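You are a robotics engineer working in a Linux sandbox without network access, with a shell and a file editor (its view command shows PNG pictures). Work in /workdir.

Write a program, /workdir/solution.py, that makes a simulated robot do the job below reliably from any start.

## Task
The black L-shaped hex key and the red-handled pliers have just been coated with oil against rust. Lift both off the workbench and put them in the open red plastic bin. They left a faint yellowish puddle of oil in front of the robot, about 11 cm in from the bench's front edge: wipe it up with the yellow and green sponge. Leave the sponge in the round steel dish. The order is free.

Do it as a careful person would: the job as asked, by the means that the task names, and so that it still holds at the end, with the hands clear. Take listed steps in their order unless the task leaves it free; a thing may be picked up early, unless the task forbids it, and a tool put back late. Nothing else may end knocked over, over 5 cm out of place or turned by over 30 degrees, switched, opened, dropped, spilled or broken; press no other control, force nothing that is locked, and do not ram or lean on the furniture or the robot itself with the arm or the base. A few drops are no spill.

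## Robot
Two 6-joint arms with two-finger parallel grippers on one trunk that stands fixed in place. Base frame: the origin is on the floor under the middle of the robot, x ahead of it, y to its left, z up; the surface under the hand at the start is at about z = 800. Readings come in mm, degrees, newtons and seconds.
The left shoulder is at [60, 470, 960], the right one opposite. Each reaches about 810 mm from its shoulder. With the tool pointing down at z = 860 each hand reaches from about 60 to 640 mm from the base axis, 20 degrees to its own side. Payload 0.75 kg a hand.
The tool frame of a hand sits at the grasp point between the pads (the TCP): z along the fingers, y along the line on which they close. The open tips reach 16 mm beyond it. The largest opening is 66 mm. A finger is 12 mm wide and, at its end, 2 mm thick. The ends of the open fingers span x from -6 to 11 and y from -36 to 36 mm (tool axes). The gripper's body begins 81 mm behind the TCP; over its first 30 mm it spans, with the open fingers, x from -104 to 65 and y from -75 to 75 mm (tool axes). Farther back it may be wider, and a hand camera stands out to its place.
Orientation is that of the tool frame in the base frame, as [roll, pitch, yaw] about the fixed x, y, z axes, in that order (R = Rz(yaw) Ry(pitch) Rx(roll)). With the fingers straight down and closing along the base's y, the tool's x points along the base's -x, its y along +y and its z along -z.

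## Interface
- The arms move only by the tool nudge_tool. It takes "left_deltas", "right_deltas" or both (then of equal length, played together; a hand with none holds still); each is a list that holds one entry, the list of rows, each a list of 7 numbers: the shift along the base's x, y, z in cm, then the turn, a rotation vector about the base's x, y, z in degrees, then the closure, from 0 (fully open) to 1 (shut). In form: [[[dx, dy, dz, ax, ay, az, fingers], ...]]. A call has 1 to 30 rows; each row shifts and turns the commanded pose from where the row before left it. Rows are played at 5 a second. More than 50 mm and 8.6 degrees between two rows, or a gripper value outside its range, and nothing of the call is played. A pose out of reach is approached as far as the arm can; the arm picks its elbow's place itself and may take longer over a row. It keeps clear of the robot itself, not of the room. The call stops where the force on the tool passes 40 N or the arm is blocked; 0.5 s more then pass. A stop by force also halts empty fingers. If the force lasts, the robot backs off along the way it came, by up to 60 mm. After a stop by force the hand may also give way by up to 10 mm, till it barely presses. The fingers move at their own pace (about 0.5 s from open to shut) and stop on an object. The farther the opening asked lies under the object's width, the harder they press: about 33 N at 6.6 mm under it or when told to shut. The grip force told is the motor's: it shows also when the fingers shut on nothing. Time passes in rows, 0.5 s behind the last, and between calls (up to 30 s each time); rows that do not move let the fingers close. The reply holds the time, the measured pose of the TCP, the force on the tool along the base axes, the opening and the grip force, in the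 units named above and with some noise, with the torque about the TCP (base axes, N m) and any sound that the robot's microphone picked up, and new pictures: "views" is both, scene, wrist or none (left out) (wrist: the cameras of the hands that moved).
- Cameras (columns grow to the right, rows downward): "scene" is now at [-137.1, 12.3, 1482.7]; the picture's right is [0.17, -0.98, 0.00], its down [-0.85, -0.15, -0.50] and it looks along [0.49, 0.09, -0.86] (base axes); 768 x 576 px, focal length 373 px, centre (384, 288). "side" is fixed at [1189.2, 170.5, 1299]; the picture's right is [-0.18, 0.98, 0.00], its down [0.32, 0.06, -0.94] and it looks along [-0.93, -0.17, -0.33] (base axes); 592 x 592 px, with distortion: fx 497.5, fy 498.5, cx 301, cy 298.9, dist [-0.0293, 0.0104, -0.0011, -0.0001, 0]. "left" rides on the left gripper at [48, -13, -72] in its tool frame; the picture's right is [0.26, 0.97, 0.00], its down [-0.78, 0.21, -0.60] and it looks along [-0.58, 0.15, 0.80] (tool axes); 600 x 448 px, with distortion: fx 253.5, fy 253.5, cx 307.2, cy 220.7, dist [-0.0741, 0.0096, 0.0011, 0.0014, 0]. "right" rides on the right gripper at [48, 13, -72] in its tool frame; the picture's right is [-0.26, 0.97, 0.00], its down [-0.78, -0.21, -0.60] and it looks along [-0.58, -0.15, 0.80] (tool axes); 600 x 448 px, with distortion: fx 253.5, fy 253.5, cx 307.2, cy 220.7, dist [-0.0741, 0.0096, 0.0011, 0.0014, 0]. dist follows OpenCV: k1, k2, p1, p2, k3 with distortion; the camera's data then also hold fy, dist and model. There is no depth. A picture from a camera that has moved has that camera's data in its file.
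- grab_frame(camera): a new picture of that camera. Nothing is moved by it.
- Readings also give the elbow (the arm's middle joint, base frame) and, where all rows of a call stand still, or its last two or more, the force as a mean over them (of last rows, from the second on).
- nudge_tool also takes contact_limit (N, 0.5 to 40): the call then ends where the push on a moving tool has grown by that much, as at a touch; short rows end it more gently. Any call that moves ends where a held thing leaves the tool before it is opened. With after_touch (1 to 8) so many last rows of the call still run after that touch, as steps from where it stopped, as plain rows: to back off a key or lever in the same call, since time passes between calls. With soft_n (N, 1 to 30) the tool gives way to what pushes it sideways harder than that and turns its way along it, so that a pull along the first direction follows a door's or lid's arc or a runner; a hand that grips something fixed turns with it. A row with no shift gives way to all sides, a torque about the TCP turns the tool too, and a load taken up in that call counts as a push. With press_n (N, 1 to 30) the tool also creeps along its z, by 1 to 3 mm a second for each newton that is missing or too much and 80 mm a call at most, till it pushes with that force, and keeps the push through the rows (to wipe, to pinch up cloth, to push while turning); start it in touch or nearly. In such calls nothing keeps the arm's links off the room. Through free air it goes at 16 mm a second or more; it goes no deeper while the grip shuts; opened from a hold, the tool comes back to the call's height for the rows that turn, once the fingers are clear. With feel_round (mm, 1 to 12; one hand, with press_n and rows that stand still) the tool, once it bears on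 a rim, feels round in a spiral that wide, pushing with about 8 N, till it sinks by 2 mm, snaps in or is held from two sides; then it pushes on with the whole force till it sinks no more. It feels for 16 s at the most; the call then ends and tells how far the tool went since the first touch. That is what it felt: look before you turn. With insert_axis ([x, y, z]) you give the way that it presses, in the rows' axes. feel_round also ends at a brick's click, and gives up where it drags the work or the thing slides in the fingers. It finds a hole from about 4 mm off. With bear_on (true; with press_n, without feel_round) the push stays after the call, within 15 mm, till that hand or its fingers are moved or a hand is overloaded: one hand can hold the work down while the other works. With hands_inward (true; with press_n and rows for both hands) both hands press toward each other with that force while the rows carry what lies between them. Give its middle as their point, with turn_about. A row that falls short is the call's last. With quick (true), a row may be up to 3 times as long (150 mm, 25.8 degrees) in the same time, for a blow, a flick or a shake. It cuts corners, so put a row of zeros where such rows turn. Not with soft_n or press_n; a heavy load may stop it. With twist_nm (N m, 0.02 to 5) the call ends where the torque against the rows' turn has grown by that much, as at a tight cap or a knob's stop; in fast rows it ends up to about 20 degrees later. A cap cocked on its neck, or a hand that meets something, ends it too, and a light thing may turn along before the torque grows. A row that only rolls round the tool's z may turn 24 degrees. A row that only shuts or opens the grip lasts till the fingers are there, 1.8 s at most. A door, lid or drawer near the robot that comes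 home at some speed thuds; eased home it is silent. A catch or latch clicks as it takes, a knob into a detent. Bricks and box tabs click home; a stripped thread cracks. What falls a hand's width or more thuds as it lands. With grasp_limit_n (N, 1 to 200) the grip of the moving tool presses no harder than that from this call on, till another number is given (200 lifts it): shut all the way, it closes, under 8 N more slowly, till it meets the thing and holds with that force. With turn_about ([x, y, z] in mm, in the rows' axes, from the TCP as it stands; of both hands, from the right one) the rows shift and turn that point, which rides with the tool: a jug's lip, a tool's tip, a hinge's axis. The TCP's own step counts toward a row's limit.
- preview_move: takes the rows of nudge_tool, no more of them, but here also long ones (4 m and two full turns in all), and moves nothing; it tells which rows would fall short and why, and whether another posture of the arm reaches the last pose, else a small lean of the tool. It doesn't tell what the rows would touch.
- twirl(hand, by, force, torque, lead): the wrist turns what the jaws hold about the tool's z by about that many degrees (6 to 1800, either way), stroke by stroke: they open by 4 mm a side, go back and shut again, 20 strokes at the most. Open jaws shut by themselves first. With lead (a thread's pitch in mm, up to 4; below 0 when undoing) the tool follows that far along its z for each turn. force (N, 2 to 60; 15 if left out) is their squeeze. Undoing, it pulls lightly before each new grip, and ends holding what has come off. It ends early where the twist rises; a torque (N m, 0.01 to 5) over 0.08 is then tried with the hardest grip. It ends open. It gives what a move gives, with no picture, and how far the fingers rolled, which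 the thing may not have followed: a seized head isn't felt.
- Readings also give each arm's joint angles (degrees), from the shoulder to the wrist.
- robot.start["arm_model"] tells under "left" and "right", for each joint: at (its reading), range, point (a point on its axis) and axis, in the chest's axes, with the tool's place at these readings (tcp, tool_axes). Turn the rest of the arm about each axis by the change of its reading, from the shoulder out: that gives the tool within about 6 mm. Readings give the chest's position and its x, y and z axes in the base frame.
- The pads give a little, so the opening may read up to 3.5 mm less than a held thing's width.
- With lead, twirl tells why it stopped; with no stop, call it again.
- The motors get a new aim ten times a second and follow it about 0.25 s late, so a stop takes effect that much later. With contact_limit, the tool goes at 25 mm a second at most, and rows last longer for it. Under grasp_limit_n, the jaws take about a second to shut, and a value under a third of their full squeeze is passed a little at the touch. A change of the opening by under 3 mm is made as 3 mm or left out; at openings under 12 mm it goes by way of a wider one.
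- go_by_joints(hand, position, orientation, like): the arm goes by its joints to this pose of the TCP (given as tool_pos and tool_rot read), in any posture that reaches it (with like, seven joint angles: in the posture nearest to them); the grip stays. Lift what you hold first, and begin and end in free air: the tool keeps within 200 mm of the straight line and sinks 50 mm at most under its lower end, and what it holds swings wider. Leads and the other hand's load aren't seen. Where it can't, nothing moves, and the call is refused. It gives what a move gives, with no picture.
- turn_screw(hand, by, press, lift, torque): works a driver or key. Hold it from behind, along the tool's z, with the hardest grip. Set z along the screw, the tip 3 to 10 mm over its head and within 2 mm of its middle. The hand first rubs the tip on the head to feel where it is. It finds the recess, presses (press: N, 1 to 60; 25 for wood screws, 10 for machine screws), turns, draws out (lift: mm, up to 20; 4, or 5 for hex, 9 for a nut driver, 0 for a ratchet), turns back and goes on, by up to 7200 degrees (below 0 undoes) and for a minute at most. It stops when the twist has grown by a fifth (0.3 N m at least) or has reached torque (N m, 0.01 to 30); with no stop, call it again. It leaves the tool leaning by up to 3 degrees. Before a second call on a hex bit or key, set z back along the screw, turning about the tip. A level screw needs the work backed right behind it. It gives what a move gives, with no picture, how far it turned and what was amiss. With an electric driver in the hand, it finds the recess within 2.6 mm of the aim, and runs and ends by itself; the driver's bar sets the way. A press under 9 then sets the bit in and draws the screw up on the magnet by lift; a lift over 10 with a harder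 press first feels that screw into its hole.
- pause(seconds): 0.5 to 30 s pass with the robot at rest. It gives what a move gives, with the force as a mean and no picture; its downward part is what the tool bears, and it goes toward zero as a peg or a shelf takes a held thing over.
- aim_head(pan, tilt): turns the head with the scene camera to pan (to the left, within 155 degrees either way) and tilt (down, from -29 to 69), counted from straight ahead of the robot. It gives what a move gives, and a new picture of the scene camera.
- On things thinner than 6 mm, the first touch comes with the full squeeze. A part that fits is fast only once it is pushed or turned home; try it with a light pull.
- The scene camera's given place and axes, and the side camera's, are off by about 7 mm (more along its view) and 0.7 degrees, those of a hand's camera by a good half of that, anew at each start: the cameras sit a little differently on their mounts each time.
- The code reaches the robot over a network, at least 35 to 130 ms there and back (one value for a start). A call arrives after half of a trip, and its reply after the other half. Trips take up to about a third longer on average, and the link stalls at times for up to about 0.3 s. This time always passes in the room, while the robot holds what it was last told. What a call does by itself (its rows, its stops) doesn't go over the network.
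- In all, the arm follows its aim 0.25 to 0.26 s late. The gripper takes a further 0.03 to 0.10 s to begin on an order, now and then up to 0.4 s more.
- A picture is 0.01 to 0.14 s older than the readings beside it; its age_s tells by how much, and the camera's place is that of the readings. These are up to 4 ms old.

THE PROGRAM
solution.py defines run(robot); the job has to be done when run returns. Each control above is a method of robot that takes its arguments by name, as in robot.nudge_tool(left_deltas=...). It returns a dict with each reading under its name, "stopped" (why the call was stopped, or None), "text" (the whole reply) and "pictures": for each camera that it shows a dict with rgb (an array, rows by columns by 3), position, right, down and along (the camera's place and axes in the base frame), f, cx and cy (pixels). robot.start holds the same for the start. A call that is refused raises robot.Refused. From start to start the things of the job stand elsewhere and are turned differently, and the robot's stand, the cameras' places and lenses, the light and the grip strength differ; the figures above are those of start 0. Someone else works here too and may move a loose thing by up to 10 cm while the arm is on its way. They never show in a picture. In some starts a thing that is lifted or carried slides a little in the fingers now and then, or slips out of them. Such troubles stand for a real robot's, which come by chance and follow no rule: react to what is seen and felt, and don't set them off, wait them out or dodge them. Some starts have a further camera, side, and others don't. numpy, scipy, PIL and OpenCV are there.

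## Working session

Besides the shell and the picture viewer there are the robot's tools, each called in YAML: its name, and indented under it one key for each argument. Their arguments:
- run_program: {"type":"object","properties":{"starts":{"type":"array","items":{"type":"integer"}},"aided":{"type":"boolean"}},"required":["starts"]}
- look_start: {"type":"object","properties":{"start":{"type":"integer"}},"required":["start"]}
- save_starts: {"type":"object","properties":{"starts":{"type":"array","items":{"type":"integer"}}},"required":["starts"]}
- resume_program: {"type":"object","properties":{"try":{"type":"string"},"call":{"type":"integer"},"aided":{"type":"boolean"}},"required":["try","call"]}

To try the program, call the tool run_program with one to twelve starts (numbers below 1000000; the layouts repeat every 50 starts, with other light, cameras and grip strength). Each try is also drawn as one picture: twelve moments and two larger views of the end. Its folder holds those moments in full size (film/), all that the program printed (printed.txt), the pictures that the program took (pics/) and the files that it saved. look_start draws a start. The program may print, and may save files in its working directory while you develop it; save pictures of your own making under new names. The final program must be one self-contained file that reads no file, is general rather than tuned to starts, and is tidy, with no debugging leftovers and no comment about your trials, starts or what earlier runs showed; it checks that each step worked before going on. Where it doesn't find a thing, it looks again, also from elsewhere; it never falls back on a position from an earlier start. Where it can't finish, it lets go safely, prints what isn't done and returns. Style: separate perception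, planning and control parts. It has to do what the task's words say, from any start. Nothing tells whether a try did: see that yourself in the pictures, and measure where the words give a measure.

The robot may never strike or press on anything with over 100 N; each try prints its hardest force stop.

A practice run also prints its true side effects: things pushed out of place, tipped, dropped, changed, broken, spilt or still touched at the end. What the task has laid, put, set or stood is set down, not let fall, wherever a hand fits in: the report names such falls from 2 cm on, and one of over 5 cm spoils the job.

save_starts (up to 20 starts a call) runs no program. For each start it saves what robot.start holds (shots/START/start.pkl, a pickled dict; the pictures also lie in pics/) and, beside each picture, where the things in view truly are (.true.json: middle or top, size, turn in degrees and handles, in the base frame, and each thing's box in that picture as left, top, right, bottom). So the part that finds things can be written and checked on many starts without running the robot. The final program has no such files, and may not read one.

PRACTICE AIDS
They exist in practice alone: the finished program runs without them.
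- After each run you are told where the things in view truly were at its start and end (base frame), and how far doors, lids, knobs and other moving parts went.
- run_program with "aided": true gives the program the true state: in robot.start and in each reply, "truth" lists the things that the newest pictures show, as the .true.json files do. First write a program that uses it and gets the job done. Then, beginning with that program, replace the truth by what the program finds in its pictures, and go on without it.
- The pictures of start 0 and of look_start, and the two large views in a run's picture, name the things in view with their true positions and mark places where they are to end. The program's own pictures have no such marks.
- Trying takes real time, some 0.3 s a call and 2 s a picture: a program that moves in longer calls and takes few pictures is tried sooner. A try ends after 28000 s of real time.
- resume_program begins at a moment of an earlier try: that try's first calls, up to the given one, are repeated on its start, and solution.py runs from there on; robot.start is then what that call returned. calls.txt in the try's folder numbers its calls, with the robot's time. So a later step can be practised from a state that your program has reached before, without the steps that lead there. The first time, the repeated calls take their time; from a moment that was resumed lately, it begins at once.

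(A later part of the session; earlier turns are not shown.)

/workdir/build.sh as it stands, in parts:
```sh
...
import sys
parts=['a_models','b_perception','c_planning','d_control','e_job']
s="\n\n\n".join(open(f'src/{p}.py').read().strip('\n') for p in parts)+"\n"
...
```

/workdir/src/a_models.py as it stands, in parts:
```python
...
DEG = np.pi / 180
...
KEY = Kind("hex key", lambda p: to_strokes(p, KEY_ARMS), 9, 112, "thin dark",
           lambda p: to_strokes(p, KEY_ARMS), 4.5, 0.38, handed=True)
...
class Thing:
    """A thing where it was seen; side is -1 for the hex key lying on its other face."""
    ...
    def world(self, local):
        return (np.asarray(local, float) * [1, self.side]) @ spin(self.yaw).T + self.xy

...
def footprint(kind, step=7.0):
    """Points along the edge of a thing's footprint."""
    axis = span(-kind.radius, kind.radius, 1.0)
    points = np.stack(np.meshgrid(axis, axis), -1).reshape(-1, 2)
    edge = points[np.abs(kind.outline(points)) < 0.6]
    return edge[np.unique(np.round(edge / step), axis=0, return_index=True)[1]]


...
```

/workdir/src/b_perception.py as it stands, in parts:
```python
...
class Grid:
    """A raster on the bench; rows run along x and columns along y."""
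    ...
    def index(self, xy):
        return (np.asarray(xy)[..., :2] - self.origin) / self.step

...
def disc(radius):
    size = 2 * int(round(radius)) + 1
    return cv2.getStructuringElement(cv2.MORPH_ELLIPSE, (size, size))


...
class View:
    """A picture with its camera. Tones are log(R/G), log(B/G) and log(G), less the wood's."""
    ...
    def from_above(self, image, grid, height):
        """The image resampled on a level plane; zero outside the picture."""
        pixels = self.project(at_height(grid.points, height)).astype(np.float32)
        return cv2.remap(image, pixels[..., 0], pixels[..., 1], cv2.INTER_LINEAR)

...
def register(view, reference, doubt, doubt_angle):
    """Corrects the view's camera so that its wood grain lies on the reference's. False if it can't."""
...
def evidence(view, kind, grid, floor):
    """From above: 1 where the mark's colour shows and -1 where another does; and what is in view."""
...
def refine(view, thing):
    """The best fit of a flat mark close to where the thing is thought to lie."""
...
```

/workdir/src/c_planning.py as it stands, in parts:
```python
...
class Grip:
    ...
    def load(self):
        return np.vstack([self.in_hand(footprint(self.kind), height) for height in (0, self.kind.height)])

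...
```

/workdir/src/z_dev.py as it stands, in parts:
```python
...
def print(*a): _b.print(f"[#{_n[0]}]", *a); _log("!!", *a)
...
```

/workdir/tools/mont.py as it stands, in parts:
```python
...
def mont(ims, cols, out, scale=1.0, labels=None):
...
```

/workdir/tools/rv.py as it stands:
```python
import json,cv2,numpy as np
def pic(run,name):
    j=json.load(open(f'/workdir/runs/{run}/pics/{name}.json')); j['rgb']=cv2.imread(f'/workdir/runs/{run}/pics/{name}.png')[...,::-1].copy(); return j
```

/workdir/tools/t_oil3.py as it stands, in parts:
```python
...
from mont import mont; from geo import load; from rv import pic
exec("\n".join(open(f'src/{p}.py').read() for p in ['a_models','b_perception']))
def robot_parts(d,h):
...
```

```bash
cd /workdir && cat > tools/lg.sh <<'E'
#!/bin/bash
# lg.sh run [from] [to]: short log
grep -v "^      goal\|truth" runs/$1/log.txt | grep -v "^    #.*\] *$" | sed 's/ offs .*//; s/the commanded pose is now.*//; s/(the readings.*//' | cut -c1-${W:-200} | sed -n "${2:-1},${3:-80}p"
E
chmod +x tools/lg.sh; tools/lg.sh 006_start1 1 85
```

```text
  survey #4 moved=True bin(355.4,304.9,276.5,1 m0.97 v1.00) sponge(315.6,-155.1,152.1,1 m0.66 v1.00) dish(491.9,-204.9,2.3,1 m0.76 v1.00) pliers(420.5,-32.0,-0.0,1 m0.71 v1.00) hex key(461.2,122.6,176
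TAKE left hex key at (42, 0) turn 180 lean -16 roll 8 open 38 cost 5.1 [419.3 125.2 804. ] [356.4   7.  -16.5]
  survey #7 moved=False 
  look left ok=True shift [2.7 2.3 3.4] twist [ 2.1 -1.1 -2.3] pose [418.3 129.5 960.9] [ -6.8   8.8 -18.1]
  track hex key(461.2,122.6,176.4,-1 m0.67 v1.00) -> hex key(462.9,122.7,177.2,-1 m0.63 v0.65)
  look left ok=True shift [ 3.2 -2.4 -2.6] twist [ 3.7 -2.4 -1.4] pose [421.5 118.6 849.5] [ -2.1   8.9 -18.2]
  track hex key(462.9,122.7,177.2,-1 m0.63 v0.65) -> hex key(462.7,119.6,177.7,-1 m0.67 v0.82)
PUT left hex key cost 2.8 [363.9 336.1 817.5] [396.5   5.9  -8. ]
  survey #20 moved=False 
  look left ok=True shift [-0.9  4.3  0.5] twist [ 2.3 -0.6 -2.3] pose [360.7 340.  987.4] [35.4  5.1 -7.3]
  look left ok=True shift [1.9 3.  1.5] twist [ 2.1  0.1 -2.3] pose [364.6 338.8 965.8] [37.1  6.6 -5.5]
  in bin hex key True hex key(397.8,358.4,215.1,-1 m0.57 v0.82)
TAKE left pliers at (-14, 0) turn 180 lean 16 roll 0 open 66 cost 13.6 [406.5 -32.  801.4] [180.  -0. -16.]
  survey #33 moved=False 
  look left ok=True shift [ 2.4 -0.4  1.5] twist [ 2.4 -1.7 -1.5] pose [409.6 -36.1 953.2] [-178.9   -1.9  -19.2]
  track pliers(420.5,-32.0,-0.0,1 m0.71 v1.00) -> pliers(418.5,-32.0,0.0,1 m0.85 v1.00)
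  look left ok=True shift [ 1.9 -1.5  0.7] twist [ 2.6 -2.  -2.5] pose [401.7 -31.8 859.4] [-181.5    0.1  -16.5]
  track pliers(418.5,-32.0,0.0,1 m0.85 v1.00) -> pliers(443.8,-26.4,31.5,1 m0.49 v0.86)
!! Looking again: the pliers lies elsewhere.
TAKE right pliers at (-14, 0) turn 0 lean -8 roll 0 open 66 cost 16.5 [431.9 -33.7 800.7] [31.5  4.2 -6.8]
  survey #42 moved=False 
  look right ok=True shift [-1.6  1.2  4. ] twist [ 1.8 -0.3  4.4] pose [430.4 -36.6 900.7] [36.1  6.2 -6.6]
  track pliers(443.8,-26.4,31.5,1 m0.49 v0.86) -> pliers(448.3,-24.3,31.9,1 m0.36 v0.71)
  look right ok=True shift [-2.7  2.5  2.8] twist [ 1.3 -0.6  4. ] pose [435.7 -29.6 860.5] [31.7  4.  -7.6]
  track pliers(448.3,-24.3,31.9,1 m0.36 v0.71) -> pliers(483.7,-51.4,62.3,1 m0.36 v0.92)
!! Looking again: the pliers lies elsewhere.
TAKE right pliers at (-14, 0) turn 0 lean -8 roll 0 open 66 cost 17.3 [477.2 -63.8 800.7] [62.3  7.1 -3.7]
  survey #48 moved=False 
  look right ok=True shift [0.4 1.4 4.6] twist [ 2.2 -0.8  4.4] pose [478.2 -62.7 903.5] [62.4  8.4 -2.9]
  track pliers(483.7,-51.4,62.3,1 m0.36 v0.92) -> pliers(417.6,-109.9,249.5,1 m0.39 v0.74)
!! Looking again: the pliers lies elsewhere.
TAKE right pliers at (-14, 0) turn 180 lean 0 roll 0 open 66 cost 18.4 [422.5 -96.8 800. ] [429.5   0.    0. ]
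  survey #51 moved=True bin(355.4,304.9,276.5,1 m0.97 v1.00) sponge(315.6,-155.1,152.1,1 m0.66 v1.00) dish(491.9,-204.9,2.3,1 m0.76 v1.00) pliers(335.1,-49.9,213.4,1 m0.32 v1.00)
!! Looking again: something on the bench has moved.
TAKE left pliers at (-14, 0) turn 0 lean -16 roll 0 open 66 cost 14.8 [346.8 -42.2 801.4] [213.4  -8.8  13.4]
  survey #55 moved=False 
  look left ok=True shift [ 2.4  0.2 -2.2] twist [ 1.5 -1.9 -1.8] pose [344.6 -36.4 954.5] [-145.6  -17.1    9.2]
  track pliers(335.1,-49.9,213.4,1 m0.32 v1.00) -> None
!! Looking again: the pliers isn't where it seemed to be.
SEARCH pliers
  survey #59 moved=False 
  look left ok=True shift [-1.3  5.  -1.5] twist [ 1.8 -0.8 -2.3] pose [304.4 338.3 996. ] [-28.9   0.6   0.6]
  in bin pliers False pliers(297.7,245.3,337.0,1 m0.00 v0.20)
  look left ok=True shift [-1.5  4.1  0.9] twist [ 1.4  0.4 -2.2] pose [433.1 419.3 985.9] [-7.7 -0.3  1.6]
  look left ok=True shift [3.3 2.9 0.1] twist [ 1.6 -1.  -1.8] pose [467.3 132.  988.1] [-38.9   0.1  -1.1]
TAKE right pliers at (-14, 0) turn 0 lean -8 roll 0 open 66 cost 16.5 [432.5 -30.8 800.7] [33.9  4.5 -6.6]
  survey #68 moved=False 
  look right ok=True shift [-1.9  1.8  3.4] twist [ 1.7 -0.   4.4] pose [426.7 -34.2 898. ] [33.5  3.9 -6.5]
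  track pliers(444.1,-23.0,33.9,1 m0.53 v0.67) -> pliers(483.7,-51.9,62.8,1 m0.34 v1.00)
!! Looking again: the pliers lies elsewhere.
TAKE right pliers at (-14, 0) turn 0 lean -8 roll 0 open 66 cost 17.3 [477.3 -64.3 800.7] [62.8  7.1 -3.7]
  survey #71 moved=False 
  look right ok=True shift [0.1 1.3 4.6] twist [ 2.1 -0.7  4.4] pose [478.4 -63.7 902.4] [62.8  7.4 -4. ]
  track pliers(483.7,-51.9,62.8,1 m0.34 v1.00) -> pliers(417.2,-110.3,249.4,1 m0.39 v0.74)
!! Looking again: the pliers lies elsewhere.
TAKE right pliers at (-14, 0) turn 180 lean 8 roll 0 open 66 cost 18.6 [422.1 -97.2 800.7] [429.4  -7.5   2.8]
  survey #74 moved=True bin(355.4,304.9,276.5,1 m0.97 v1.00) sponge(315.6,-155.1,152.1,1 m0.66 v1.00) dish(491.9,-204.9,2.3,1 m0.76 v1.00)
!! Looking again: something on the bench has moved.
SEARCH pliers
  survey #77 moved=False 
  look left ok=True shift [-1.   4.9 -1.6] twist [ 1.8 -0.8 -2.3] pose [306.4 332.7 993.3] [-29.6  -0.2  -0.3]
  in bin pliers False pliers(300.7,237.2,337.3,1 m0.00 v0.20)
  look left ok=True shift [-1.6  4.1  0.9] twist [ 1.5  0.3 -2.2] pose [431.  418.9 987.1] [-7.8 -0.2  1.5]
  look left ok=True shift [3.3 2.6 0.1] twist [ 1.6 -1.1 -1.8] pose [471.1 131.7 987.6] [-38.9   0.   -1.2]
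TAKE right pliers at (-14, 0) turn 0 lean -8 roll 0 open 66 cost 16.5 [432.7 -30.9 800.7] [33.5  4.4 -6.7]
  survey #86 moved=False 
  look right ok=True shift [-1.7  1.6  3. ] twist [ 1.8 -0.   4.5] pose [429.  -34.6 898.9] [33.2  4.2 -6.5]
  track pliers(444.4,-23.2,33.5,1 m0.49 v0.71) -> pliers(456.4,-36.6,55.8,1 m0.38 v0.91)
!! Looking again: the pliers lies elsewhere.
TAKE right pliers at (-14, 0) turn 0 lean -8 roll 0 open 66 cost 16.5 [448.5 -48.2 800.7] [55.8  6.6 -4.5]
  survey #89 moved=False 
  look right ok=True shift [-0.6  1.4  3.9] twist [ 2.1 -0.5  4.4] pose [447.8 -47.1 898.1] [56.   6.9 -4.6]
  track pliers(456.4,-36.6,55.8,1 m0.38 v0.91) -> pliers(456.7,-33.7,56.8,1 m0.42 v0.68)
  look right ok=True shift [-0.1  1.   4.1] twist [ 2.  -0.4  4.3] pose [450.5 -45.7 863.7] [57.   7.  -4.5]
  track pliers(456.7,-33.7,56.8,1 m0.42 v0.68) -> pliers(457.7,-33.4,56.7,1 m0.40 v0.67)
    #96 t192 right 6 rows [ -0.2   0.8 -25.3] {'contact_limit': 10} -> w 65.9 g 0.0 F [-14.8, -15.6, -1.8] STOP stopped in row 4 (right hand): the force on the tool changed by as much as was asked; th
    #97 t193 right 4 rows [ -0.6  -0.3 -19.7] {'contact_limit': 10} -> w 65.9 g 0.0 F [6.0, 6.6, 1.7] STOP stopped in row 4 (right hand): the force on the tool changed by as much as was asked; the com
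!! Looking again: the right hand met something on its way down.
TAKE right pliers at (-14, 0) turn 0 lean -8 roll 0 open 66 cost 16.5 [450.  -45.1 800.7] [56.7  6.7 -4.4]
  survey #101 moved=False 
  look right ok=True shift [-0.8  1.7  4.4] twist [ 2.1 -0.4  4.4] pose [449.9 -44.5 900.4] [56.8  6.5 -4.3]
  track pliers(457.7,-33.4,56.7,1 m0.40 v0.67) -> pliers(456.8,-33.8,56.6,1 m0.41 v0.65)
  look right ok=True shift [-0.   1.3  4. ] twist [ 2.  -0.4  4.2] pose [449.  -46.1 867.4] [56.6  7.4 -5.1]
  track pliers(456.8,-33.8,56.6,1 m0.41 v0.65) -> pliers(457.7,-33.3,56.5,1 m0.40 v0.67)
    #105 t204 right 4 rows [  1.2   1.3 -25.5] {'contact_limit': 15} -> w 65.9 g 0.0 F [6.0, 6.9, 0.9] STOP stopped in row 4 (right hand): the force on the tool changed by as much as was asked; the co
```

View /workdir/runs/006_start1/film.png

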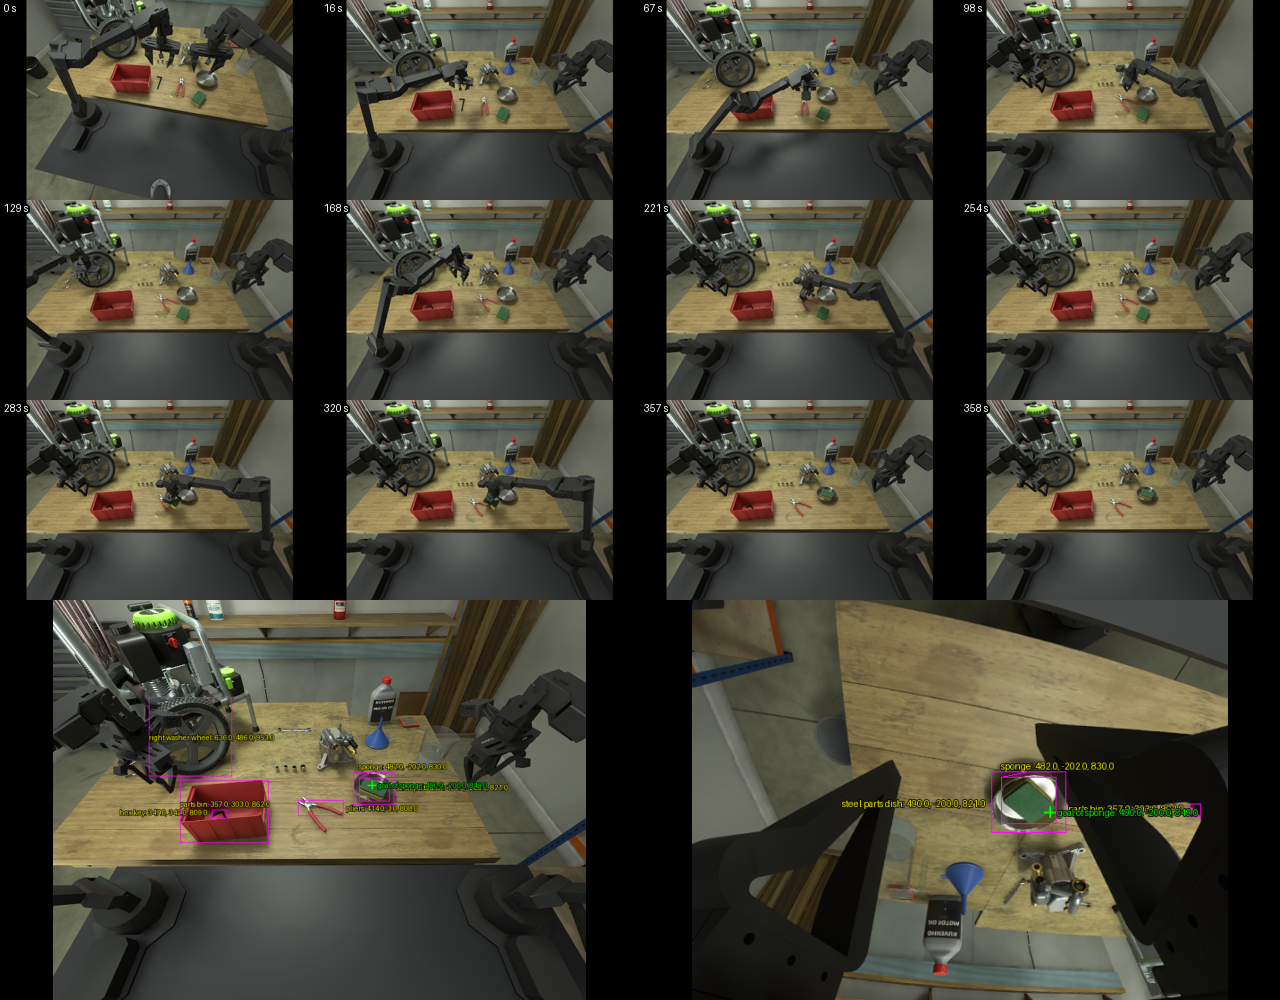

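```bash
cd /workdir && grep -n "" runs/006_start1/log.txt | sed -n '/TAKE left pliers/,/#43 /p' | head -30 | cut -c1-260; ls runs/006_start1/pics | grep png | head -30 | tr '\n' ' '; cat tools/mont.py
```

```text
62:TAKE left pliers at (-14, 0) turn 180 lean 16 roll 0 open 66 cost 13.6 [406.5 -32.  801.4] [180.  -0. -16.]
63:    #31 t63 left 30 rows [  22.3 -258.    -9.8]  -> w 65.9 g 0.0 F [-11.5, 16.8, -5.4]  
64:    #32 t67 left 14 rows [   9.  -112.5   -5.7]  -> w 65.9 g 0.0 F [-5.7, 11.6, -2.6]  
65:      goal [406.5 -32.  953. ] [-180.    -5.5  -19.1] err [ 2.5 -0.  -3.7] [0.3 3.3 1.8]
66:  survey #33 moved=False 
67:    #34 t68 left 1 rows [0. 0. 0.] {'views': 'wrist'} -> w 65.9 g 0.1 F [-14.0, 23.8, -5.7]  
68:      truth ex key [347. 342. 809.] y125.0 t0; ts bin [357. 303. 862.] y6.0 t0; pliers [401. -38. 808.] y0.0 t1; sponge [ 317. -152.  816.] yNone tNone; s dish [ 490. -200.  821.] y-90.0 t0
69:  look left ok=True shift [ 2.4 -0.4  1.5] twist [ 2.4 -1.7 -1.5] pose [409.6 -36.1 953.2] [-178.9   -1.9  -19.2] offs [array([-5.5,  1.9, -0.3])]
70:  track pliers(420.5,-32.0,-0.0,1 m0.71 v1.00) -> pliers(418.5,-32.0,0.0,1 m0.85 v1.00)
71:    #35 t71 left 8 rows [ -4.3   3.7 -95.7]  -> w 65.9 g 0.1 F [-6.8, 13.0, 1.0]  
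72:      goal [404.5 -32.  857. ] [-180.    0.  -16.] err [-2.4  1.3  3.5] [-0.5  0.1 -0.2]
73:    #36 t72 left 1 rows [0. 0. 0.] {'views': 'wrist'} -> w 65.9 g 0.0 F [-7.4, 12.8, 1.9]  
74:      truth ex key [347. 342. 809.] y125.0 t0; ts bin [357. 303. 862.] y6.0 t0; pliers [451. -52. 808.] y57.0 t1; sponge [ 317. -152.  816.] yNone tNone; s dish [ 490. -200.  821.] y-90.0 t0
75:  look left ok=True shift [ 1.9 -1.5  0.7] twist [ 2.6 -2.  -2.5] pose [401.7 -31.8 859.4] [-181.5    0.1  -16.5] offs [array([-5.6,  1.8, -0.3])]
76:  track pliers(418.5,-32.0,0.0,1 m0.85 v1.00) -> pliers(443.8,-26.4,31.5,1 m0.49 v0.86)
77:!! Looking again: the pliers lies elsewhere.
78:TAKE right pliers at (-14, 0) turn 0 lean -8 roll 0 open 66 cost 16.5 [431.9 -33.7 800.7] [31.5  4.2 -6.8]
79:    #37 t75 left 7 rows [ -1.1   1.8 125.8]  -> w 65.9 g 0.1 F [-0.5, 0.7, -8.0]  
80:      goal [401.7 -31.8 986. ] [-181.5   -7.2  -20.5] err [  1.9  -1.4 -27. ] [0.4 2.3 1.3]
81:    #38 t76 left 2 rows [-0.4  0.7 26.6]  -> w 65.9 g 0.1 F [16.4, -28.4, 5.7]  
82:      goal [403.6 -33.2 986. ] [-181.1   -7.8  -20.8] err [ 0.9 -0.9  4. ] [-0.1 -0.5 -0.3]
83:    #39 t83 left 30 rows [-105.2  340.8   74.3]  -> w 65.9 g 0.1 F [10.1, -8.0, 6.1]  
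84:    #40 t85 left 6 rows [-21.   70.1  18.1]  -> w 65.9 g 0.1 F [10.1, -5.1, 6.7]  
85:      goal [ 265.  380. 1080.] [-25.   0.   0.] err [ 2.3 -1.2 25.3] [-0.2  3.8  0.9]
86:    #41 t89 right 16 rows [ 166.6  347.4 -183.9]  -> w 65.9 g 0.0 F [-15.4, -20.3, -4.2]  
87:      goal [431.9 -33.7 900.7] [31.5  4.2 -6.8] err [-0.5 -4.9 -3.3] [ 0.3 -0.2  0.1]
88:  survey #42 moved=False 
89:    #43 t90 right 1 rows [0. 0. 0.] {'views': 'wrist'} -> w 65.9 g 0.0 F [-15.6, -20.2, -3.6]  
116:TAKE left pliers at (-14, 0) turn 0 lean -16 roll 0 open 66 cost 14.8 [346.8 -42.2 801.4] [213.4  -8.8  13.4]
117:    #52 t107 right 5 rows [ 0.   0.  93.8]  -> w 65.9 g 0.1 F [-11.0, -12.9, -8.3]  
000_left.png 000_right.png 000_scene.png 000_side.png 004_scene.png 005_scene.png 006_scene.png 009_scene.png 010_left.png 012_left.png 025_scene.png 026_left.png 037_left.png 041_scene.png 042_left.png 044_left.png 053_scene.png 054_right.png 056_right.png 060_scene.png 061_right.png 063_scene.png 068_scene.png 069_left.png 073_scene.png 075_left.png 077_left.png 080_left.png 084_scene.png 085_right.png import sys, cv2, numpy as np
def mont(ims, cols, out, scale=1.0, labels=None):
    h=max(i.shape[0] for i in ims); w=max(i.shape[1] for i in ims)
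    rows=(len(ims)+cols-1)//cols
    M=np.zeros((rows*h,cols*w,3),np.uint8)
    for k,i in enumerate(ims):
        i=i.copy()
        if labels is not None: cv2.putText(i,str(labels[k]),(5,22),0,0.7,(0,255,255),2)
        M[k//cols*h:k//cols*h+i.shape[0],k%cols*w:k%cols*w+i.shape[1]]=i
    if scale!=1: M=cv2.resize(M,None,fx=scale,fy=scale,interpolation=cv2.INTER_AREA if scale<1 else cv2.INTER_CUBIC)
    cv2.imwrite(out,M)
if __name__=='__main__':
    out=sys.argv[1]; cols=int(sys.argv[2]); sc=float(sys.argv[3])
    fs=sys.argv[4:]
    mont([cv2.imread(f) for f in fs],cols,out,sc,[f.split('/')[-1][:-4] for f in fs])
```

```bash
cd /workdir && P=runs/006_start1/pics; python3 tools/mont.py view/a.png 2 1 $P/042_left.png $P/044_left.png $P/054_right.png $P/056_right.png
```

```text
(no output)
```

View /workdir/view/a.png

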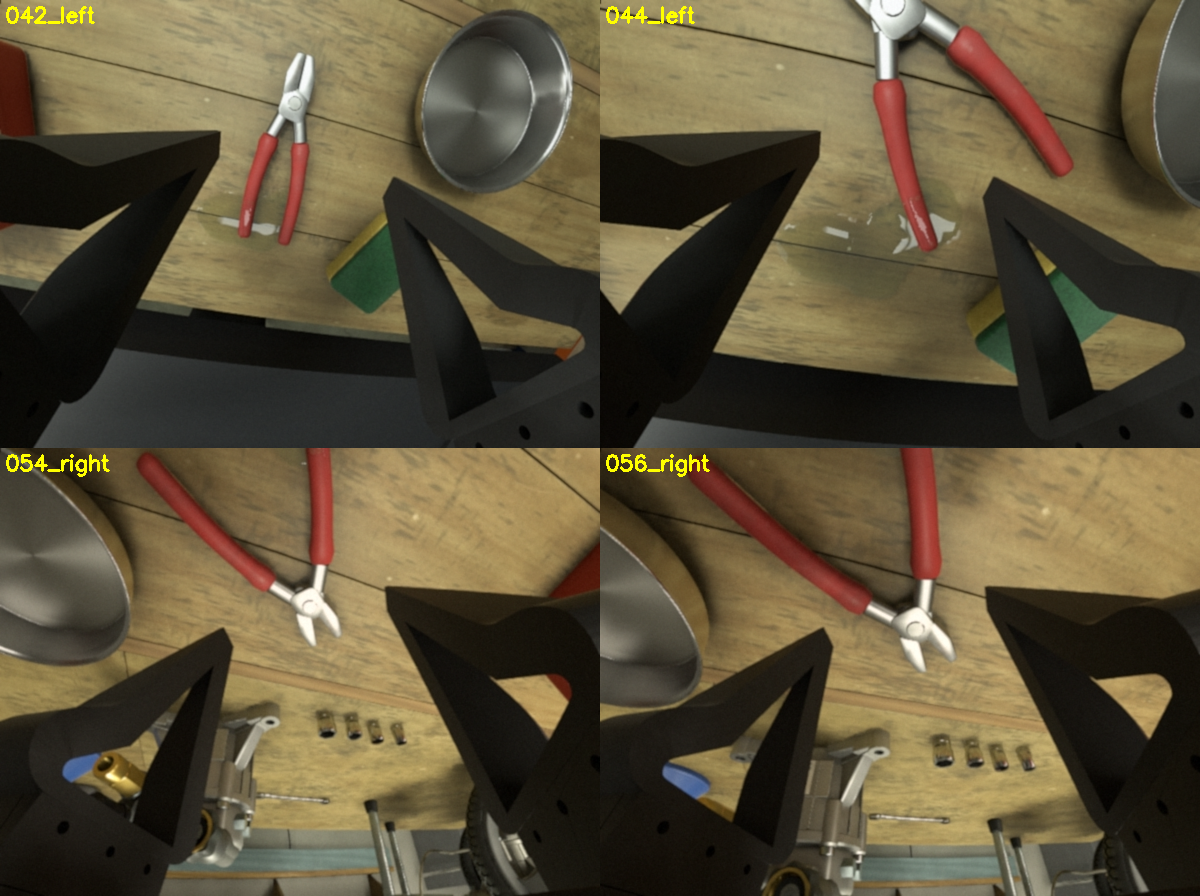

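```bash
cd /workdir && tools/lg.sh 006_start4 1 32; echo ......; grep truth runs/006_start4/log.txt | head -3 | cut -c1-220; echo; echo START3;  tools/lg.sh 006_start3 1 90
```

```text
  survey #4 moved=True bin(390.6,200.2,89.1,1 m0.98 v1.00) sponge(377.7,-265.6,173.8,1 m0.62 v1.00) dish(524.8,-324.0,7.6,1 m0.69 v1.00) pliers(427.9,-86.7,-0.4,1 m0.71 v1.00) hex key(467.9,52.0,307.6
TAKE left hex key at (58, 0) turn 0 lean -16 roll 8 open 38 cost 9.2 [503.3   6.1 804. ] [307.6  -7.8 -16.1]
  survey #7 moved=False 
  look left ok=True shift [12.9  3.7  3.5] twist [-1.5  3.4  2.7] pose [509.8  15.3 960.1] [-49.1 -14.5 -19.1]
  track hex key(467.9,52.0,307.6,-1 m0.56 v1.00) -> hex key(492.4,22.8,307.0,1 m0.49 v0.68)
!! Looking again: the hex key lies elsewhere.
TAKE left hex key at (42, 0) turn 0 lean -24 roll 8 open 38 cost 13.2 [517.7 -10.7 804.7] [307.  -14.3 -20.8]
  survey #10 moved=True bin(388.1,199.0,269.9,1 m0.97 v0.73) sponge(377.7,-265.6,173.8,1 m0.62 v1.00) dish(524.8,-324.0,7.6,1 m0.69 v1.00) pliers(427.9,-86.7,-0.4,1 m0.71 v1.00) hex key(467.6,51.4,308
!! Looking again: something on the bench has moved.
TAKE left hex key at (58, 0) turn 0 lean -16 roll 8 open 38 cost 10.1 [503.3   5.6 804. ] [308.   -7.7 -16.2]
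  survey #12 moved=False 
  look left ok=True shift [13.6  4.   2.1] twist [-1.3  3.4  3. ] pose [504.1   5.1 891.5] [-52.5 -10.6 -18.7]
  track hex key(467.6,51.4,308.0,-1 m0.51 v1.00) -> hex key(487.2,31.0,306.5,-1 m0.49 v0.83)
!! Looking again: the hex key lies elsewhere.
TAKE left hex key at (0, 22) turn 270 lean 8 roll 8 open 24 cost 12.0 [469.5  17.9 802.4] [576.5  -1.7 -11.2]
  survey #16 moved=True bin(389.4,199.2,89.9,1 m0.98 v0.89) sponge(377.7,-265.6,173.8,1 m0.62 v1.00) dish(524.8,-324.0,7.6,1 m0.69 v1.00) pliers(427.9,-86.7,-0.4,1 m0.71 v1.00) hex key(487.2,31.0,306.
!! Looking again: something on the bench has moved.
TAKE left hex key at (75, 0) turn 0 lean -32 roll 0 open 38 cost 13.8 [531.8 -29.3 802.6] [306.5 -25.7 -19. ]
  survey #18 moved=False 
  look left ok=True shift [13.7  2.5  2.8] twist [-1.5  3.6  2.6] pose [528.4 -31.  942.6] [-54.5 -26.9 -21. ]
  track hex key(487.2,31.0,306.5,-1 m0.49 v0.83) -> None
!! Looking again: the hex key isn't where it seemed to be.
SEARCH hex key
  survey #23 moved=True bin(389.4,199.2,89.9,1 m0.98 v0.89) sponge(377.7,-265.6,173.8,1 m0.62 v1.00) dish(524.8,-324.0,7.6,1 m0.69 v1.00) pliers(427.9,-86.7,-0.4,1 m0.71 v1.00) hex key(468.0,52.0,307.
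TAKE left hex key at (58, 0) turn 0 lean -16 roll 8 open 38 cost 9.3 [503.4   6.  804. ] [307.6  -7.8 -16.1]
  survey #25 moved=False 
  look left ok=True shift [12.6  3.9  2.6] twist [-1.5  3.3  3. ] pose [497.3  14.5 955.5] [-51.8 -13.9 -21.6]
  track hex key(468.0,52.0,307.6,-1 m0.57 v1.00) -> hex key(496.4,17.2,307.3,-1 m0.48 v0.80)
!! Looking again: the hex key lies elsewhere.
TAKE left hex key at (28, 0) turn 0 lean -24 roll 8 open 38 cost 12.5 [513.4  -5.  804.7] [307.3 -14.2 -20.9]
  survey #28 moved=True bin(388.1,198.9,269.7,1 m0.97 v0.71) sponge(377.7,-265.6,173.8,1 m0.62 v1.00) dish(524.8,-324.0,7.6,1 m0.69 v1.00) pliers(427.9,-86.7,-0.4,1 m0.71 v1.00) hex key(467.6,51.6,307
!! Looking again: something on the bench has moved.
......
      truth ex key [478.   5. 805.] y-142.0 t0; ts bin [381. 199. 862.] y179.0 t0; pliers [401. -88. 808.] y0.0 t1; sponge [ 375. -256.  816.] yNone tNone; s dish [ 515. -311.  821.] y-91.0 t0
      truth ex key [478.   5. 805.] y-142.0 t0; ts bin [381. 199. 862.] y179.0 t0; pliers [401. -88. 808.] y0.0 t1; sponge [ 375. -256.  816.] yNone tNone; s dish [ 515. -311.  821.] y-91.0 t0
      truth ex key [478.   5. 805.] y-142.0 t0; ts bin [381. 199. 862.] y179.0 t0; pliers [401. -88. 808.] y0.0 t1; sponge [ 375. -256.  816.] yNone tNone; s dish [ 515. -311.  821.] y-91.0 t0

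START3
  survey #4 moved=True bin(381.0,83.1,270.6,1 m1.00 v1.00) sponge(405.5,-346.1,104.5,1 m0.58 v1.00) dish(549.8,-305.6,4.4,1 m0.74 v1.00) pliers(481.1,-131.0,-0.0,1 m0.68 v1.00) hex key(613.3,-22.8,210
TAKE right hex key at (58, 0) turn 180 lean -24 roll 0 open 38 cost 14.6 [563.3 -52.2 802. ] [390.4  12.1 -20.7]
  survey #7 moved=False 
  look right ok=True shift [11.2  2.8  3.1] twist [-1.8 -2.6 -0.2] pose [570.1 -55.2 903.9] [ 30.9  10.5 -23.9]
  track hex key(613.3,-22.8,210.4,-1 m0.52 v0.91) -> hex key(615.7,-20.5,211.6,-1 m0.48 v0.77)
  look right ok=True shift [12.4  1.9  2.5] twist [-1.1 -1.9 -0.4] pose [567.2 -48.3 854.8] [ 31.3  13.8 -20.1]
  track hex key(615.7,-20.5,211.6,-1 m0.48 v0.77) -> hex key(619.6,-21.3,209.7,-1 m0.46 v0.86)
    #11 t20 right 3 rows [  1.8  -1.3 -22.6] {'contact_limit': 15} -> w 38.0 g 0.0 F [4.2, 2.9, -1.6] STOP stopped in row 2 (right hand): the force on the tool changed by as much as was asked; the com
    #12 t21 right 2 rows [  1.8   2.2 -12.9] {'contact_limit': 15} -> w 38.0 g 0.0 F [8.0, 7.2, 2.2] STOP stopped in row 2 (right hand): the force on the tool changed by as much as was asked; the comm
!! Looking again: the right hand met something on its way down.
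TAKE right hex key at (58, 0) turn 180 lean -24 roll 8 open 38 cost 15.8 [569.2 -50.  804.7] [389.7  18.8 -16.9]
  survey #16 moved=False 
  look right ok=True shift [11.   2.4  2.2] twist [-1.8 -2.2 -0.3] pose [567.6 -49.1 917.4] [ 29.5  18.8 -18.7]
  track hex key(619.6,-21.3,209.7,-1 m0.46 v0.86) -> None
!! Looking again: the hex key isn't where it seemed to be.
SEARCH hex key
  survey #20 moved=False 
  look left ok=True shift [7.7 4.7 2.8] twist [ 0.8 -1.2 -0.2] pose [355.9 128.9 991.3] [-50.3   1.2  -1.1]
  in bin hex key False hex key(282.4,-39.6,51.2,-1 m0.03 v0.02)
  look left ok=True shift [12.   4.8  3.9] twist [ 0.8 -0.7  0.1] pose [510.  146.1 987.1] [-35.9  -2.8  -3.6]
  look left ok=True shift [10.6  4.9  4. ] twist [ 0.8 -0.8 -0. ] pose [464.9 132.1 974.3] [-39.7   0.8   1. ]
TAKE right hex key at (58, 0) turn 180 lean -24 roll 0 open 38 cost 14.7 [564.  -51.2 802. ] [391.9  12.7 -20.4]
  survey #29 moved=False 
  look right ok=True shift [11.2  2.6  3.6] twist [-1.8 -2.2 -0.2] pose [558.9 -55.1 901.4] [ 31.9  13.  -21. ]
  track hex key(613.2,-20.5,211.9,-1 m0.62 v0.67) -> hex key(616.3,-20.4,211.1,-1 m0.45 v0.88)
  look right ok=True shift [13.   1.7  2.1] twist [-1.  -2.2 -0.5] pose [570.  -48.8 853.3] [ 30.8  13.4 -21.2]
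  track hex key(616.3,-20.4,211.1,-1 m0.45 v0.88) -> hex key(619.8,-21.9,209.5,-1 m0.47 v0.83)
    #33 t60 right 3 rows [ -0.5  -1.3 -21.7] {'contact_limit': 15} -> w 38.0 g 0.0 F [-14.7, -12.7, -4.8] STOP stopped in row 3 (right hand): the force on the tool changed by as much as was asked; the
    #36 t63 right 1 rows [-0.1 -0.4 -7.9] {'contact_limit': 15} -> w 38.0 g 0.0 F [-14.6, -12.8, -2.2] STOP stopped in row 1 (right hand): the force on the tool changed by as much as was asked; the co
!! Looking again: the right hand met something on its way down.
TAKE right hex key at (58, 0) turn 180 lean -24 roll 8 open 38 cost 15.8 [569.4 -50.5 804.7] [389.5  18.8 -16.9]
  survey #40 moved=False 
  look right ok=True shift [11.1  2.6  2.5] twist [-2.  -2.2 -0.4] pose [568.1 -48.3 916.6] [ 29.5  18.8 -18.3]
  track hex key(619.8,-21.9,209.5,-1 m0.47 v0.83) -> None
!! Looking again: the hex key isn't where it seemed to be.
SEARCH hex key
  survey #44 moved=False 
  look left ok=True shift [8.  3.9 2.7] twist [ 0.9 -1.2 -0.1] pose [346.2 124.7 984.4] [-49.9   0.4  -0.1]
  in bin hex key False hex key(296.5,178.0,270.0,-1 m0.26 v0.77)
  look left ok=True shift [11.9  4.5  4.1] twist [ 0.8 -0.7  0.1] pose [507.3 148.2 989.5] [-36.2  -2.9  -3.4]
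  look left ok=True shift [10.6  5.2  4.3] twist [ 0.7 -0.7 -0.1] pose [465.9 131.9 973.6] [-39.9   0.6   0.8]
TAKE right hex key at (58, 0) turn 180 lean -24 roll 0 open 38 cost 14.6 [563.9 -51.3 802. ] [391.9  12.7 -20.4]
  survey #54 moved=False 
  look right ok=True shift [10.9  2.8  3.9] twist [-1.8 -2.2 -0.2] pose [562.6 -60.2 899.1] [ 32.   13.  -20.7]
  track hex key(613.2,-20.7,211.9,-1 m0.61 v0.67) -> hex key(616.2,-19.9,211.1,-1 m0.46 v0.87)
  look right ok=True shift [13.3  1.6  2.1] twist [-1.  -2.  -0.3] pose [569.9 -49.7 854.8] [ 31.   13.5 -20.8]
  track hex key(616.2,-19.9,211.1,-1 m0.46 v0.87) -> hex key(619.4,-22.1,209.7,-1 m0.48 v0.83)
    #61 t107 right 4 rows [ -0.1  -0.8 -18.3] {'contact_limit': 10} -> w 38.0 g 0.0 F [2.2, 1.7, 1.4] STOP stopped in row 4 (right hand): the force on the tool changed by as much as was asked; the com
PUT right hex key cost 10.7 [369.4  40.9 848.5] [270.6  20.    0.2]
  survey #66 moved=False 
  look right ok=False shift [13.3  1.6  2.1] twist [-1.  -2.  -0.3] pose [ 368.7   37.4 1027.6] [-89.7  14.9   0.1]
    #74 t133 right 6 rows [  0.1   0.4 -28.9] {'contact_limit': 10} -> w 8.2 g 32.9 F [7.4, 10.8, 3.3] STOP stopped in row 6 (right hand): the force on the tool changed by as much as was asked; the co
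  look right ok=True shift [9.5 3.3 1.1] twist [-1.8 -1.1  0.2] pose [366.7  47.5 956.6] [-89.3  18.2   2.4]
  in bin hex key True hex key(354.8,113.4,274.7,-1 m0.42 v1.00)
TAKE right pliers at (-14, 0) turn 180 lean 0 roll 0 open 66 cost 19.2 [ 467.1 -131.   800. ] [180.   0.   0.]
  survey #80 moved=False 
  look right ok=True shift [11.3  1.9  5. ] twist [-2.1 -1.5  0.1] pose [ 469.1 -130.8  970.9] [180.3  -4.1  -1. ]
  track pliers(481.1,-131.0,-0.0,1 m0.68 v1.00) -> pliers(477.0,-130.4,0.4,1 m0.83 v1.00)
  look right ok=True shift [12.1  0.9  3.6] twist [-1.8 -1.3  1. ] pose [ 464.6 -132.7  881.1] [181.4   1.9  -1.9]
  track pliers(477.0,-130.4,0.4,1 m0.83 v1.00) -> pliers(477.5,-130.2,0.4,1 m0.82 v1.00)
    #84 t159 right 5 rows [ -0.6   3.  -33.5] {'contact_limit': 15} -> w 66.0 g 0.0 F [-4.0, -2.7, -4.6] STOP stopped in row 5 (right hand): the force on the tool changed by as much as was asked; the 
    #85 t160 right 3 rows [  2.7   4.3 -15.8] {'contact_limit': 15} -> w 66.0 g 0.0 F [-9.9, -8.9, -3.7] STOP stopped in row 3 (right hand): the force on the tool changed by as much as was asked; the 
!! Looking again: the right hand met something on its way down.
TAKE right pliers at (-14, 0) turn 180 lean 0 roll 0 open 66 cost 19.2 [ 463.5 -130.3  800. ] [180.4   0.    0. ]
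  survey #88 moved=False 
  look right ok=True shift [12.3 -1.4  1.3] twist [-1.4 -0.8  0.4] pose [ 466.3 -131.3  902.7] [179.7   0.6   0.3]
  track pliers(477.5,-130.2,0.4,1 m0.82 v1.00) -> pliers(477.0,-131.7,-0.0,1 m0.86 v1.00)
  look right ok=True shift [11.7  0.7  2.6] twist [-1.8 -1.3  0.9] pose [ 462.1 -128.3  877.6] [180.2   1.2  -1.9]
  track pliers(477.0,-131.7,-0.0,1 m0.86 v1.00) -> pliers(477.4,-130.7,0.0,1 m0.84 v1.00)
    #96 t175 right 6 rows [  0.    0.5 -25.8] {'contact_limit': 10} -> w 66.0 g 0.1 F [1.5, 0.2, 1.6] STOP stopped in row 6 (right hand): the force on the tool changed by as much as was asked; the com
PUT right pliers cost 18.1 [375.1  71.  847.1] [270.6  20.    0.2]
  survey #103 moved=False 
  look right ok=True shift [8.6 1.9 3.8] twist [-1.2 -1.3  0. ] pose [373.3  71.5 978.9] [-90.1  23.6  -1.3]
    #107 t200 right 3 rows [  0.4   0.3 -22.7] {'contact_limit': 15} -> w 47.9 g 32.7 F [-4.8, -6.7, -4.8] STOP stopped in row 2 (right hand): the force on the tool changed by as much as was asked; th
    #108 t202 right 3 rows [  1.    1.4 -16.8] {'contact_limit': 15} -> w 47.9 g 33.1 F [-4.0, -4.8, -0.7] STOP stopped in row 2 (right hand): the force on the tool changed by as much as was asked; th
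!! Looking again: the right hand met something on its way down.
PUT right pliers cost 18.1 [375.1  71.  847.1] [270.6  20.    0.2]
  survey #111 moved=False 
  look right ok=True shift [9.3 0.6 4.5] twist [-0.9 -1.4  0. ] pose [376.7  70.5 935.1] [-89.6  20.4   0.2]
    #117 t212 right 2 rows [ 0.4  0.2 -7.9] {'contact_limit': 15} -> w 47.9 g 32.7 F [3.5, 6.4, -1.3] STOP stopped in row 2 (right hand): the force on the tool changed by as much as was asked; the com
  look right ok=True shift [8.6 3.6 2.7] twist [-1.6 -1.5 -0.1] pose [377.8  77.2 975.3] [-89.7  22.9  -2.8]
  in bin pliers True pliers(377.8,91.8,87.5,1 m0.82 v1.00)
  survey #124 moved=False 
  puddle [ 390.6 -117.3] area 6196 strength 0.095
TAKE right sponge at (0, 0) turn 0 lean -8 roll 0 open 66 cost 3.9 [ 405.5 -346.1  813. ] [104.5   7.7   2. ]
  survey #128 moved=False 
  look right ok=True shift [ 8.  -7.4  2.8] twist [-2.  -0.9  0.8] pose [ 395.3 -362.8  914.2] [105.5   8.2   3.8]
  track sponge(405.5,-346.1,104.5,1 m0.58 v1.00) -> sponge(407.4,-346.8,103.7,1 m0.58 v1.00)
  look right ok=True shift [ 8.6 -6.3  2. ] twist [-1.8 -0.9  1.1] pose [ 413.5 -343.8  873.3] [103.9   7.9   1.3]
  track sponge(407.4,-346.8,103.7,1 m0.58 v1.00) -> sponge(408.2,-344.4,102.9,1 m0.59 v1.00)
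```

```bash
cd /workdir && ls runs/006_start4/pics | grep png | head -16 | tr '\n' ' '; echo; ls runs/006_start3/pics | grep png | head -16 | tr '\n' ' '; ls runs/006_start2/pics | grep png | head -20 | tr '\n' ' '
```

```text
000_left.png 000_right.png 000_scene.png 000_side.png 004_scene.png 005_scene.png 006_scene.png 009_scene.png 010_left.png 013_scene.png 016_scene.png 017_left.png 021_scene.png 024_scene.png 025_left.png 030_scene.png 
000_left.png 000_right.png 000_scene.png 000_side.png 003_scene.png 004_scene.png 005_scene.png 008_scene.png 009_right.png 011_right.png 019_scene.png 020_right.png 024_scene.png 026_left.png 029_left.png 031_left.png 000_left.png 000_right.png 000_scene.png 000_side.png 004_scene.png 005_scene.png 006_scene.png 009_scene.png 011_scene.png 012_left.png 014_left.png 027_scene.png 029_scene.png 030_left.png 041_left.png 045_scene.png 047_left.png 050_left.png 052_left.png 057_right.png 
```

```bash
cd /workdir && python3 tools/mont.py view/a.png 3 0.85 runs/006_start4/pics/{010_left,017_left,025_left}.png runs/006_start3/pics/{011_right,020_right}.png runs/006_start2/pics/041_left.png
```

```text
(no output)
```

View /workdir/view/a.png

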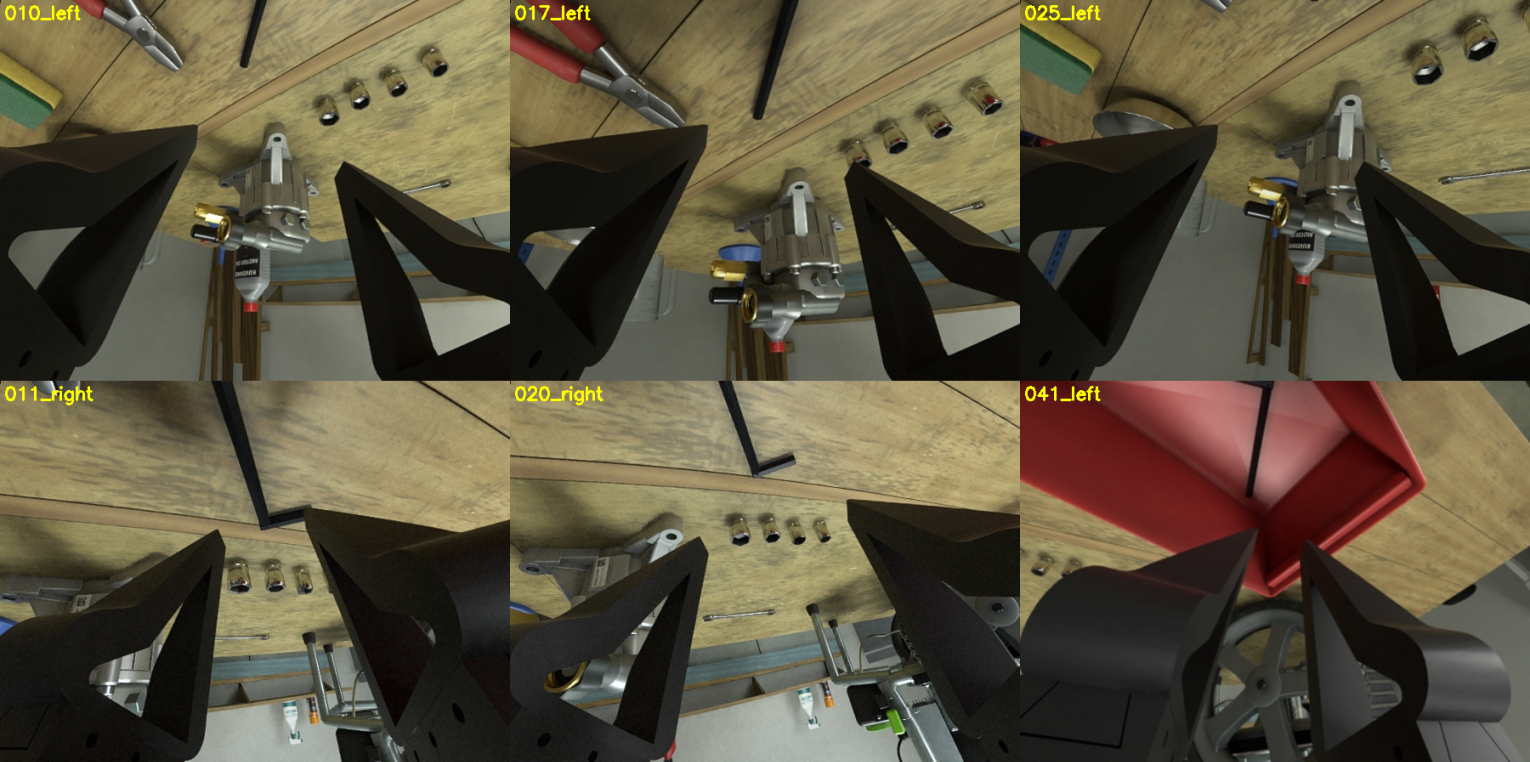

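```bash
cd /workdir && cat > tools/dev.py <<'E'
"""helpers for offline work on saved runs"""
import sys, json, glob, cv2, numpy as np
sys.path.insert(0,'/workdir/tools')
from mont import mont
_src="\n\n".join(open(f'/workdir/src/{p}.py').read() for p in ['a_models','b_perception','c_planning','d_control','e_job'])
exec(compile(_src,'sol','exec'),globals())
from rv import pic
np.set_printoptions(precision=2,suppress=True,linewidth=200)
def ft(t): return "None" if t is None else f"{t.kind.name}({t.x:.1f},{t.y:.1f},{t.yaw/DEG:.1f},{t.side}{' s%.0f'%(t.spread/DEG) if getattr(t,'spread',0) else ''} m{t.match:.2f} v{t.visible:.2f})"
def hand_view(run,name,ref):
    p=pic(run,name); v=View(p,ref.wood_tone)
    dark=(cv2.morphologyEx((v.rgb.max(2)<70).astype(np.uint8),cv2.MORPH_OPEN,disc(14)))
    v.clear[cv2.dilate(dark,disc(6))>0]=0
    ok=register(v,ref,12,4*DEG)
    return v,ok
def top(v,xy,half,height,step=0.5):
    g=Grid(xy,half,step); return g,v.from_above(v.rgb,g,height)[...,::-1].copy()
def draw(im,g,pts,col=(0,255,255)):
    for i,j in g.index(pts): cv2.circle(im,(int(round(j)),int(round(i))),1,col,-1)
E
cat > tools/t1.py <<'E'
from dev import *
ims=[]
for run,refn,name,th in [('006_start3','005_scene','011_right',Thing(KEY,619.6,-21.3,209.7*DEG,-1)),('006_start3','005_scene','009_right',Thing(KEY,615.7,-20.5,211.6*DEG,-1)),('006_start2','006_scene','014_left',Thing(KEY,486.5,45.4,0.6*DEG,-1)),('006_start2','006_scene','047_left',Thing(KEY,322.7,313.9,13*DEG,-1,floor=6))]:
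    ref=View(pic(run,refn)); v,ok=hand_view(run,name,ref)
    t=refine(v,th); print(ok,ft(t))
    g,im=top(v,t.world((50,10)),80,t.floor+4.5)
    draw(im,g,t.world(footprint(KEY,3.0)))
    ev,cl=evidence(v,KEY,g,t.floor)
    ims+= [im,cv2.cvtColor(((ev+1)*127).astype(np.uint8),cv2.COLOR_GRAY2BGR)]
mont(ims[0::2]+ims[1::2],4,'/workdir/view/a.png')
E
cd tools && python3 t1.py; python3 - <<'E'
import json,glob
for s in range(0,30,3):
    f=glob.glob(f'/workdir/shots/{s}/**/*scene*.true.json',recursive=True)
    if not f: continue
    d=json.load(open(f[0])); d=d if isinstance(d,list) else d.get('things',d)
    print(s,[(t['name'][-5:],t.get('size')) for t in d if t['name'] in('hex key','pliers','sponge','parts bin','steel parts dish')])
E
```

```text
True hex key(619.2,-21.6,209.4,-1 m0.45 v0.87)
True hex key(615.7,-20.5,211.6,-1 m0.47 v0.77)
True hex key(488.4,46.3,0.1,-1 m0.69 v0.72)
True hex key(322.8,313.6,13.0,-1 m0.29 v1.00)
0 [('x key', [41.0, 114.0, 9.0]), ('s bin', [150.0, 235.0, 125.0]), ('liers', [173.0, 40.0, 16.0]), ('ponge', None), (' dish', [150.0, 146.0, 42.0])]
3 [('x key', [41.0, 114.0, 9.0]), ('s bin', [150.0, 235.0, 125.0]), ('liers', [173.0, 40.0, 16.0]), ('ponge', None), (' dish', [150.0, 146.0, 42.0])]
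6 [('x key', [41.0, 114.0, 9.0]), ('s bin', [150.0, 235.0, 125.0]), ('liers', [173.0, 40.0, 16.0]), ('ponge', None), (' dish', [150.0, 146.0, 42.0])]
9 [('x key', [41.0, 114.0, 9.0]), ('s bin', [150.0, 235.0, 125.0]), ('liers', [173.0, 40.0, 16.0]), ('ponge', None), (' dish', [150.0, 146.0, 42.0])]
12 [('x key', [41.0, 114.0, 9.0]), ('s bin', [150.0, 235.0, 125.0]), ('liers', [173.0, 40.0, 16.0]), ('ponge', None), (' dish', [150.0, 146.0, 42.0])]
15 [('x key', [41.0, 114.0, 9.0]), ('s bin', [150.0, 235.0, 125.0]), ('liers', [173.0, 40.0, 16.0]), ('ponge', None), (' dish', [150.0, 146.0, 42.0])]
18 [('x key', [41.0, 114.0, 9.0]), ('s bin', [150.0, 235.0, 125.0]), ('liers', [173.0, 40.0, 16.0]), ('ponge', None), (' dish', [150.0, 146.0, 42.0])]
21 [('x key', [41.0, 114.0, 9.0]), ('s bin', [150.0, 235.0, 125.0]), ('liers', [173.0, 40.0, 16.0]), ('ponge', None), (' dish', [150.0, 146.0, 42.0])]
24 [('x key', [41.0, 114.0, 9.0]), ('s bin', [150.0, 235.0, 125.0]), ('liers', [173.0, 40.0, 16.0]), ('ponge', None), (' dish', [150.0, 146.0, 42.0])]
27 [('x key', [41.0, 114.0, 9.0]), ('s bin', [150.0, 235.0, 125.0]), ('liers', [173.0, 40.0, 16.0]), ('ponge', None), (' dish', [150.0, 146.0, 42.0])]
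```

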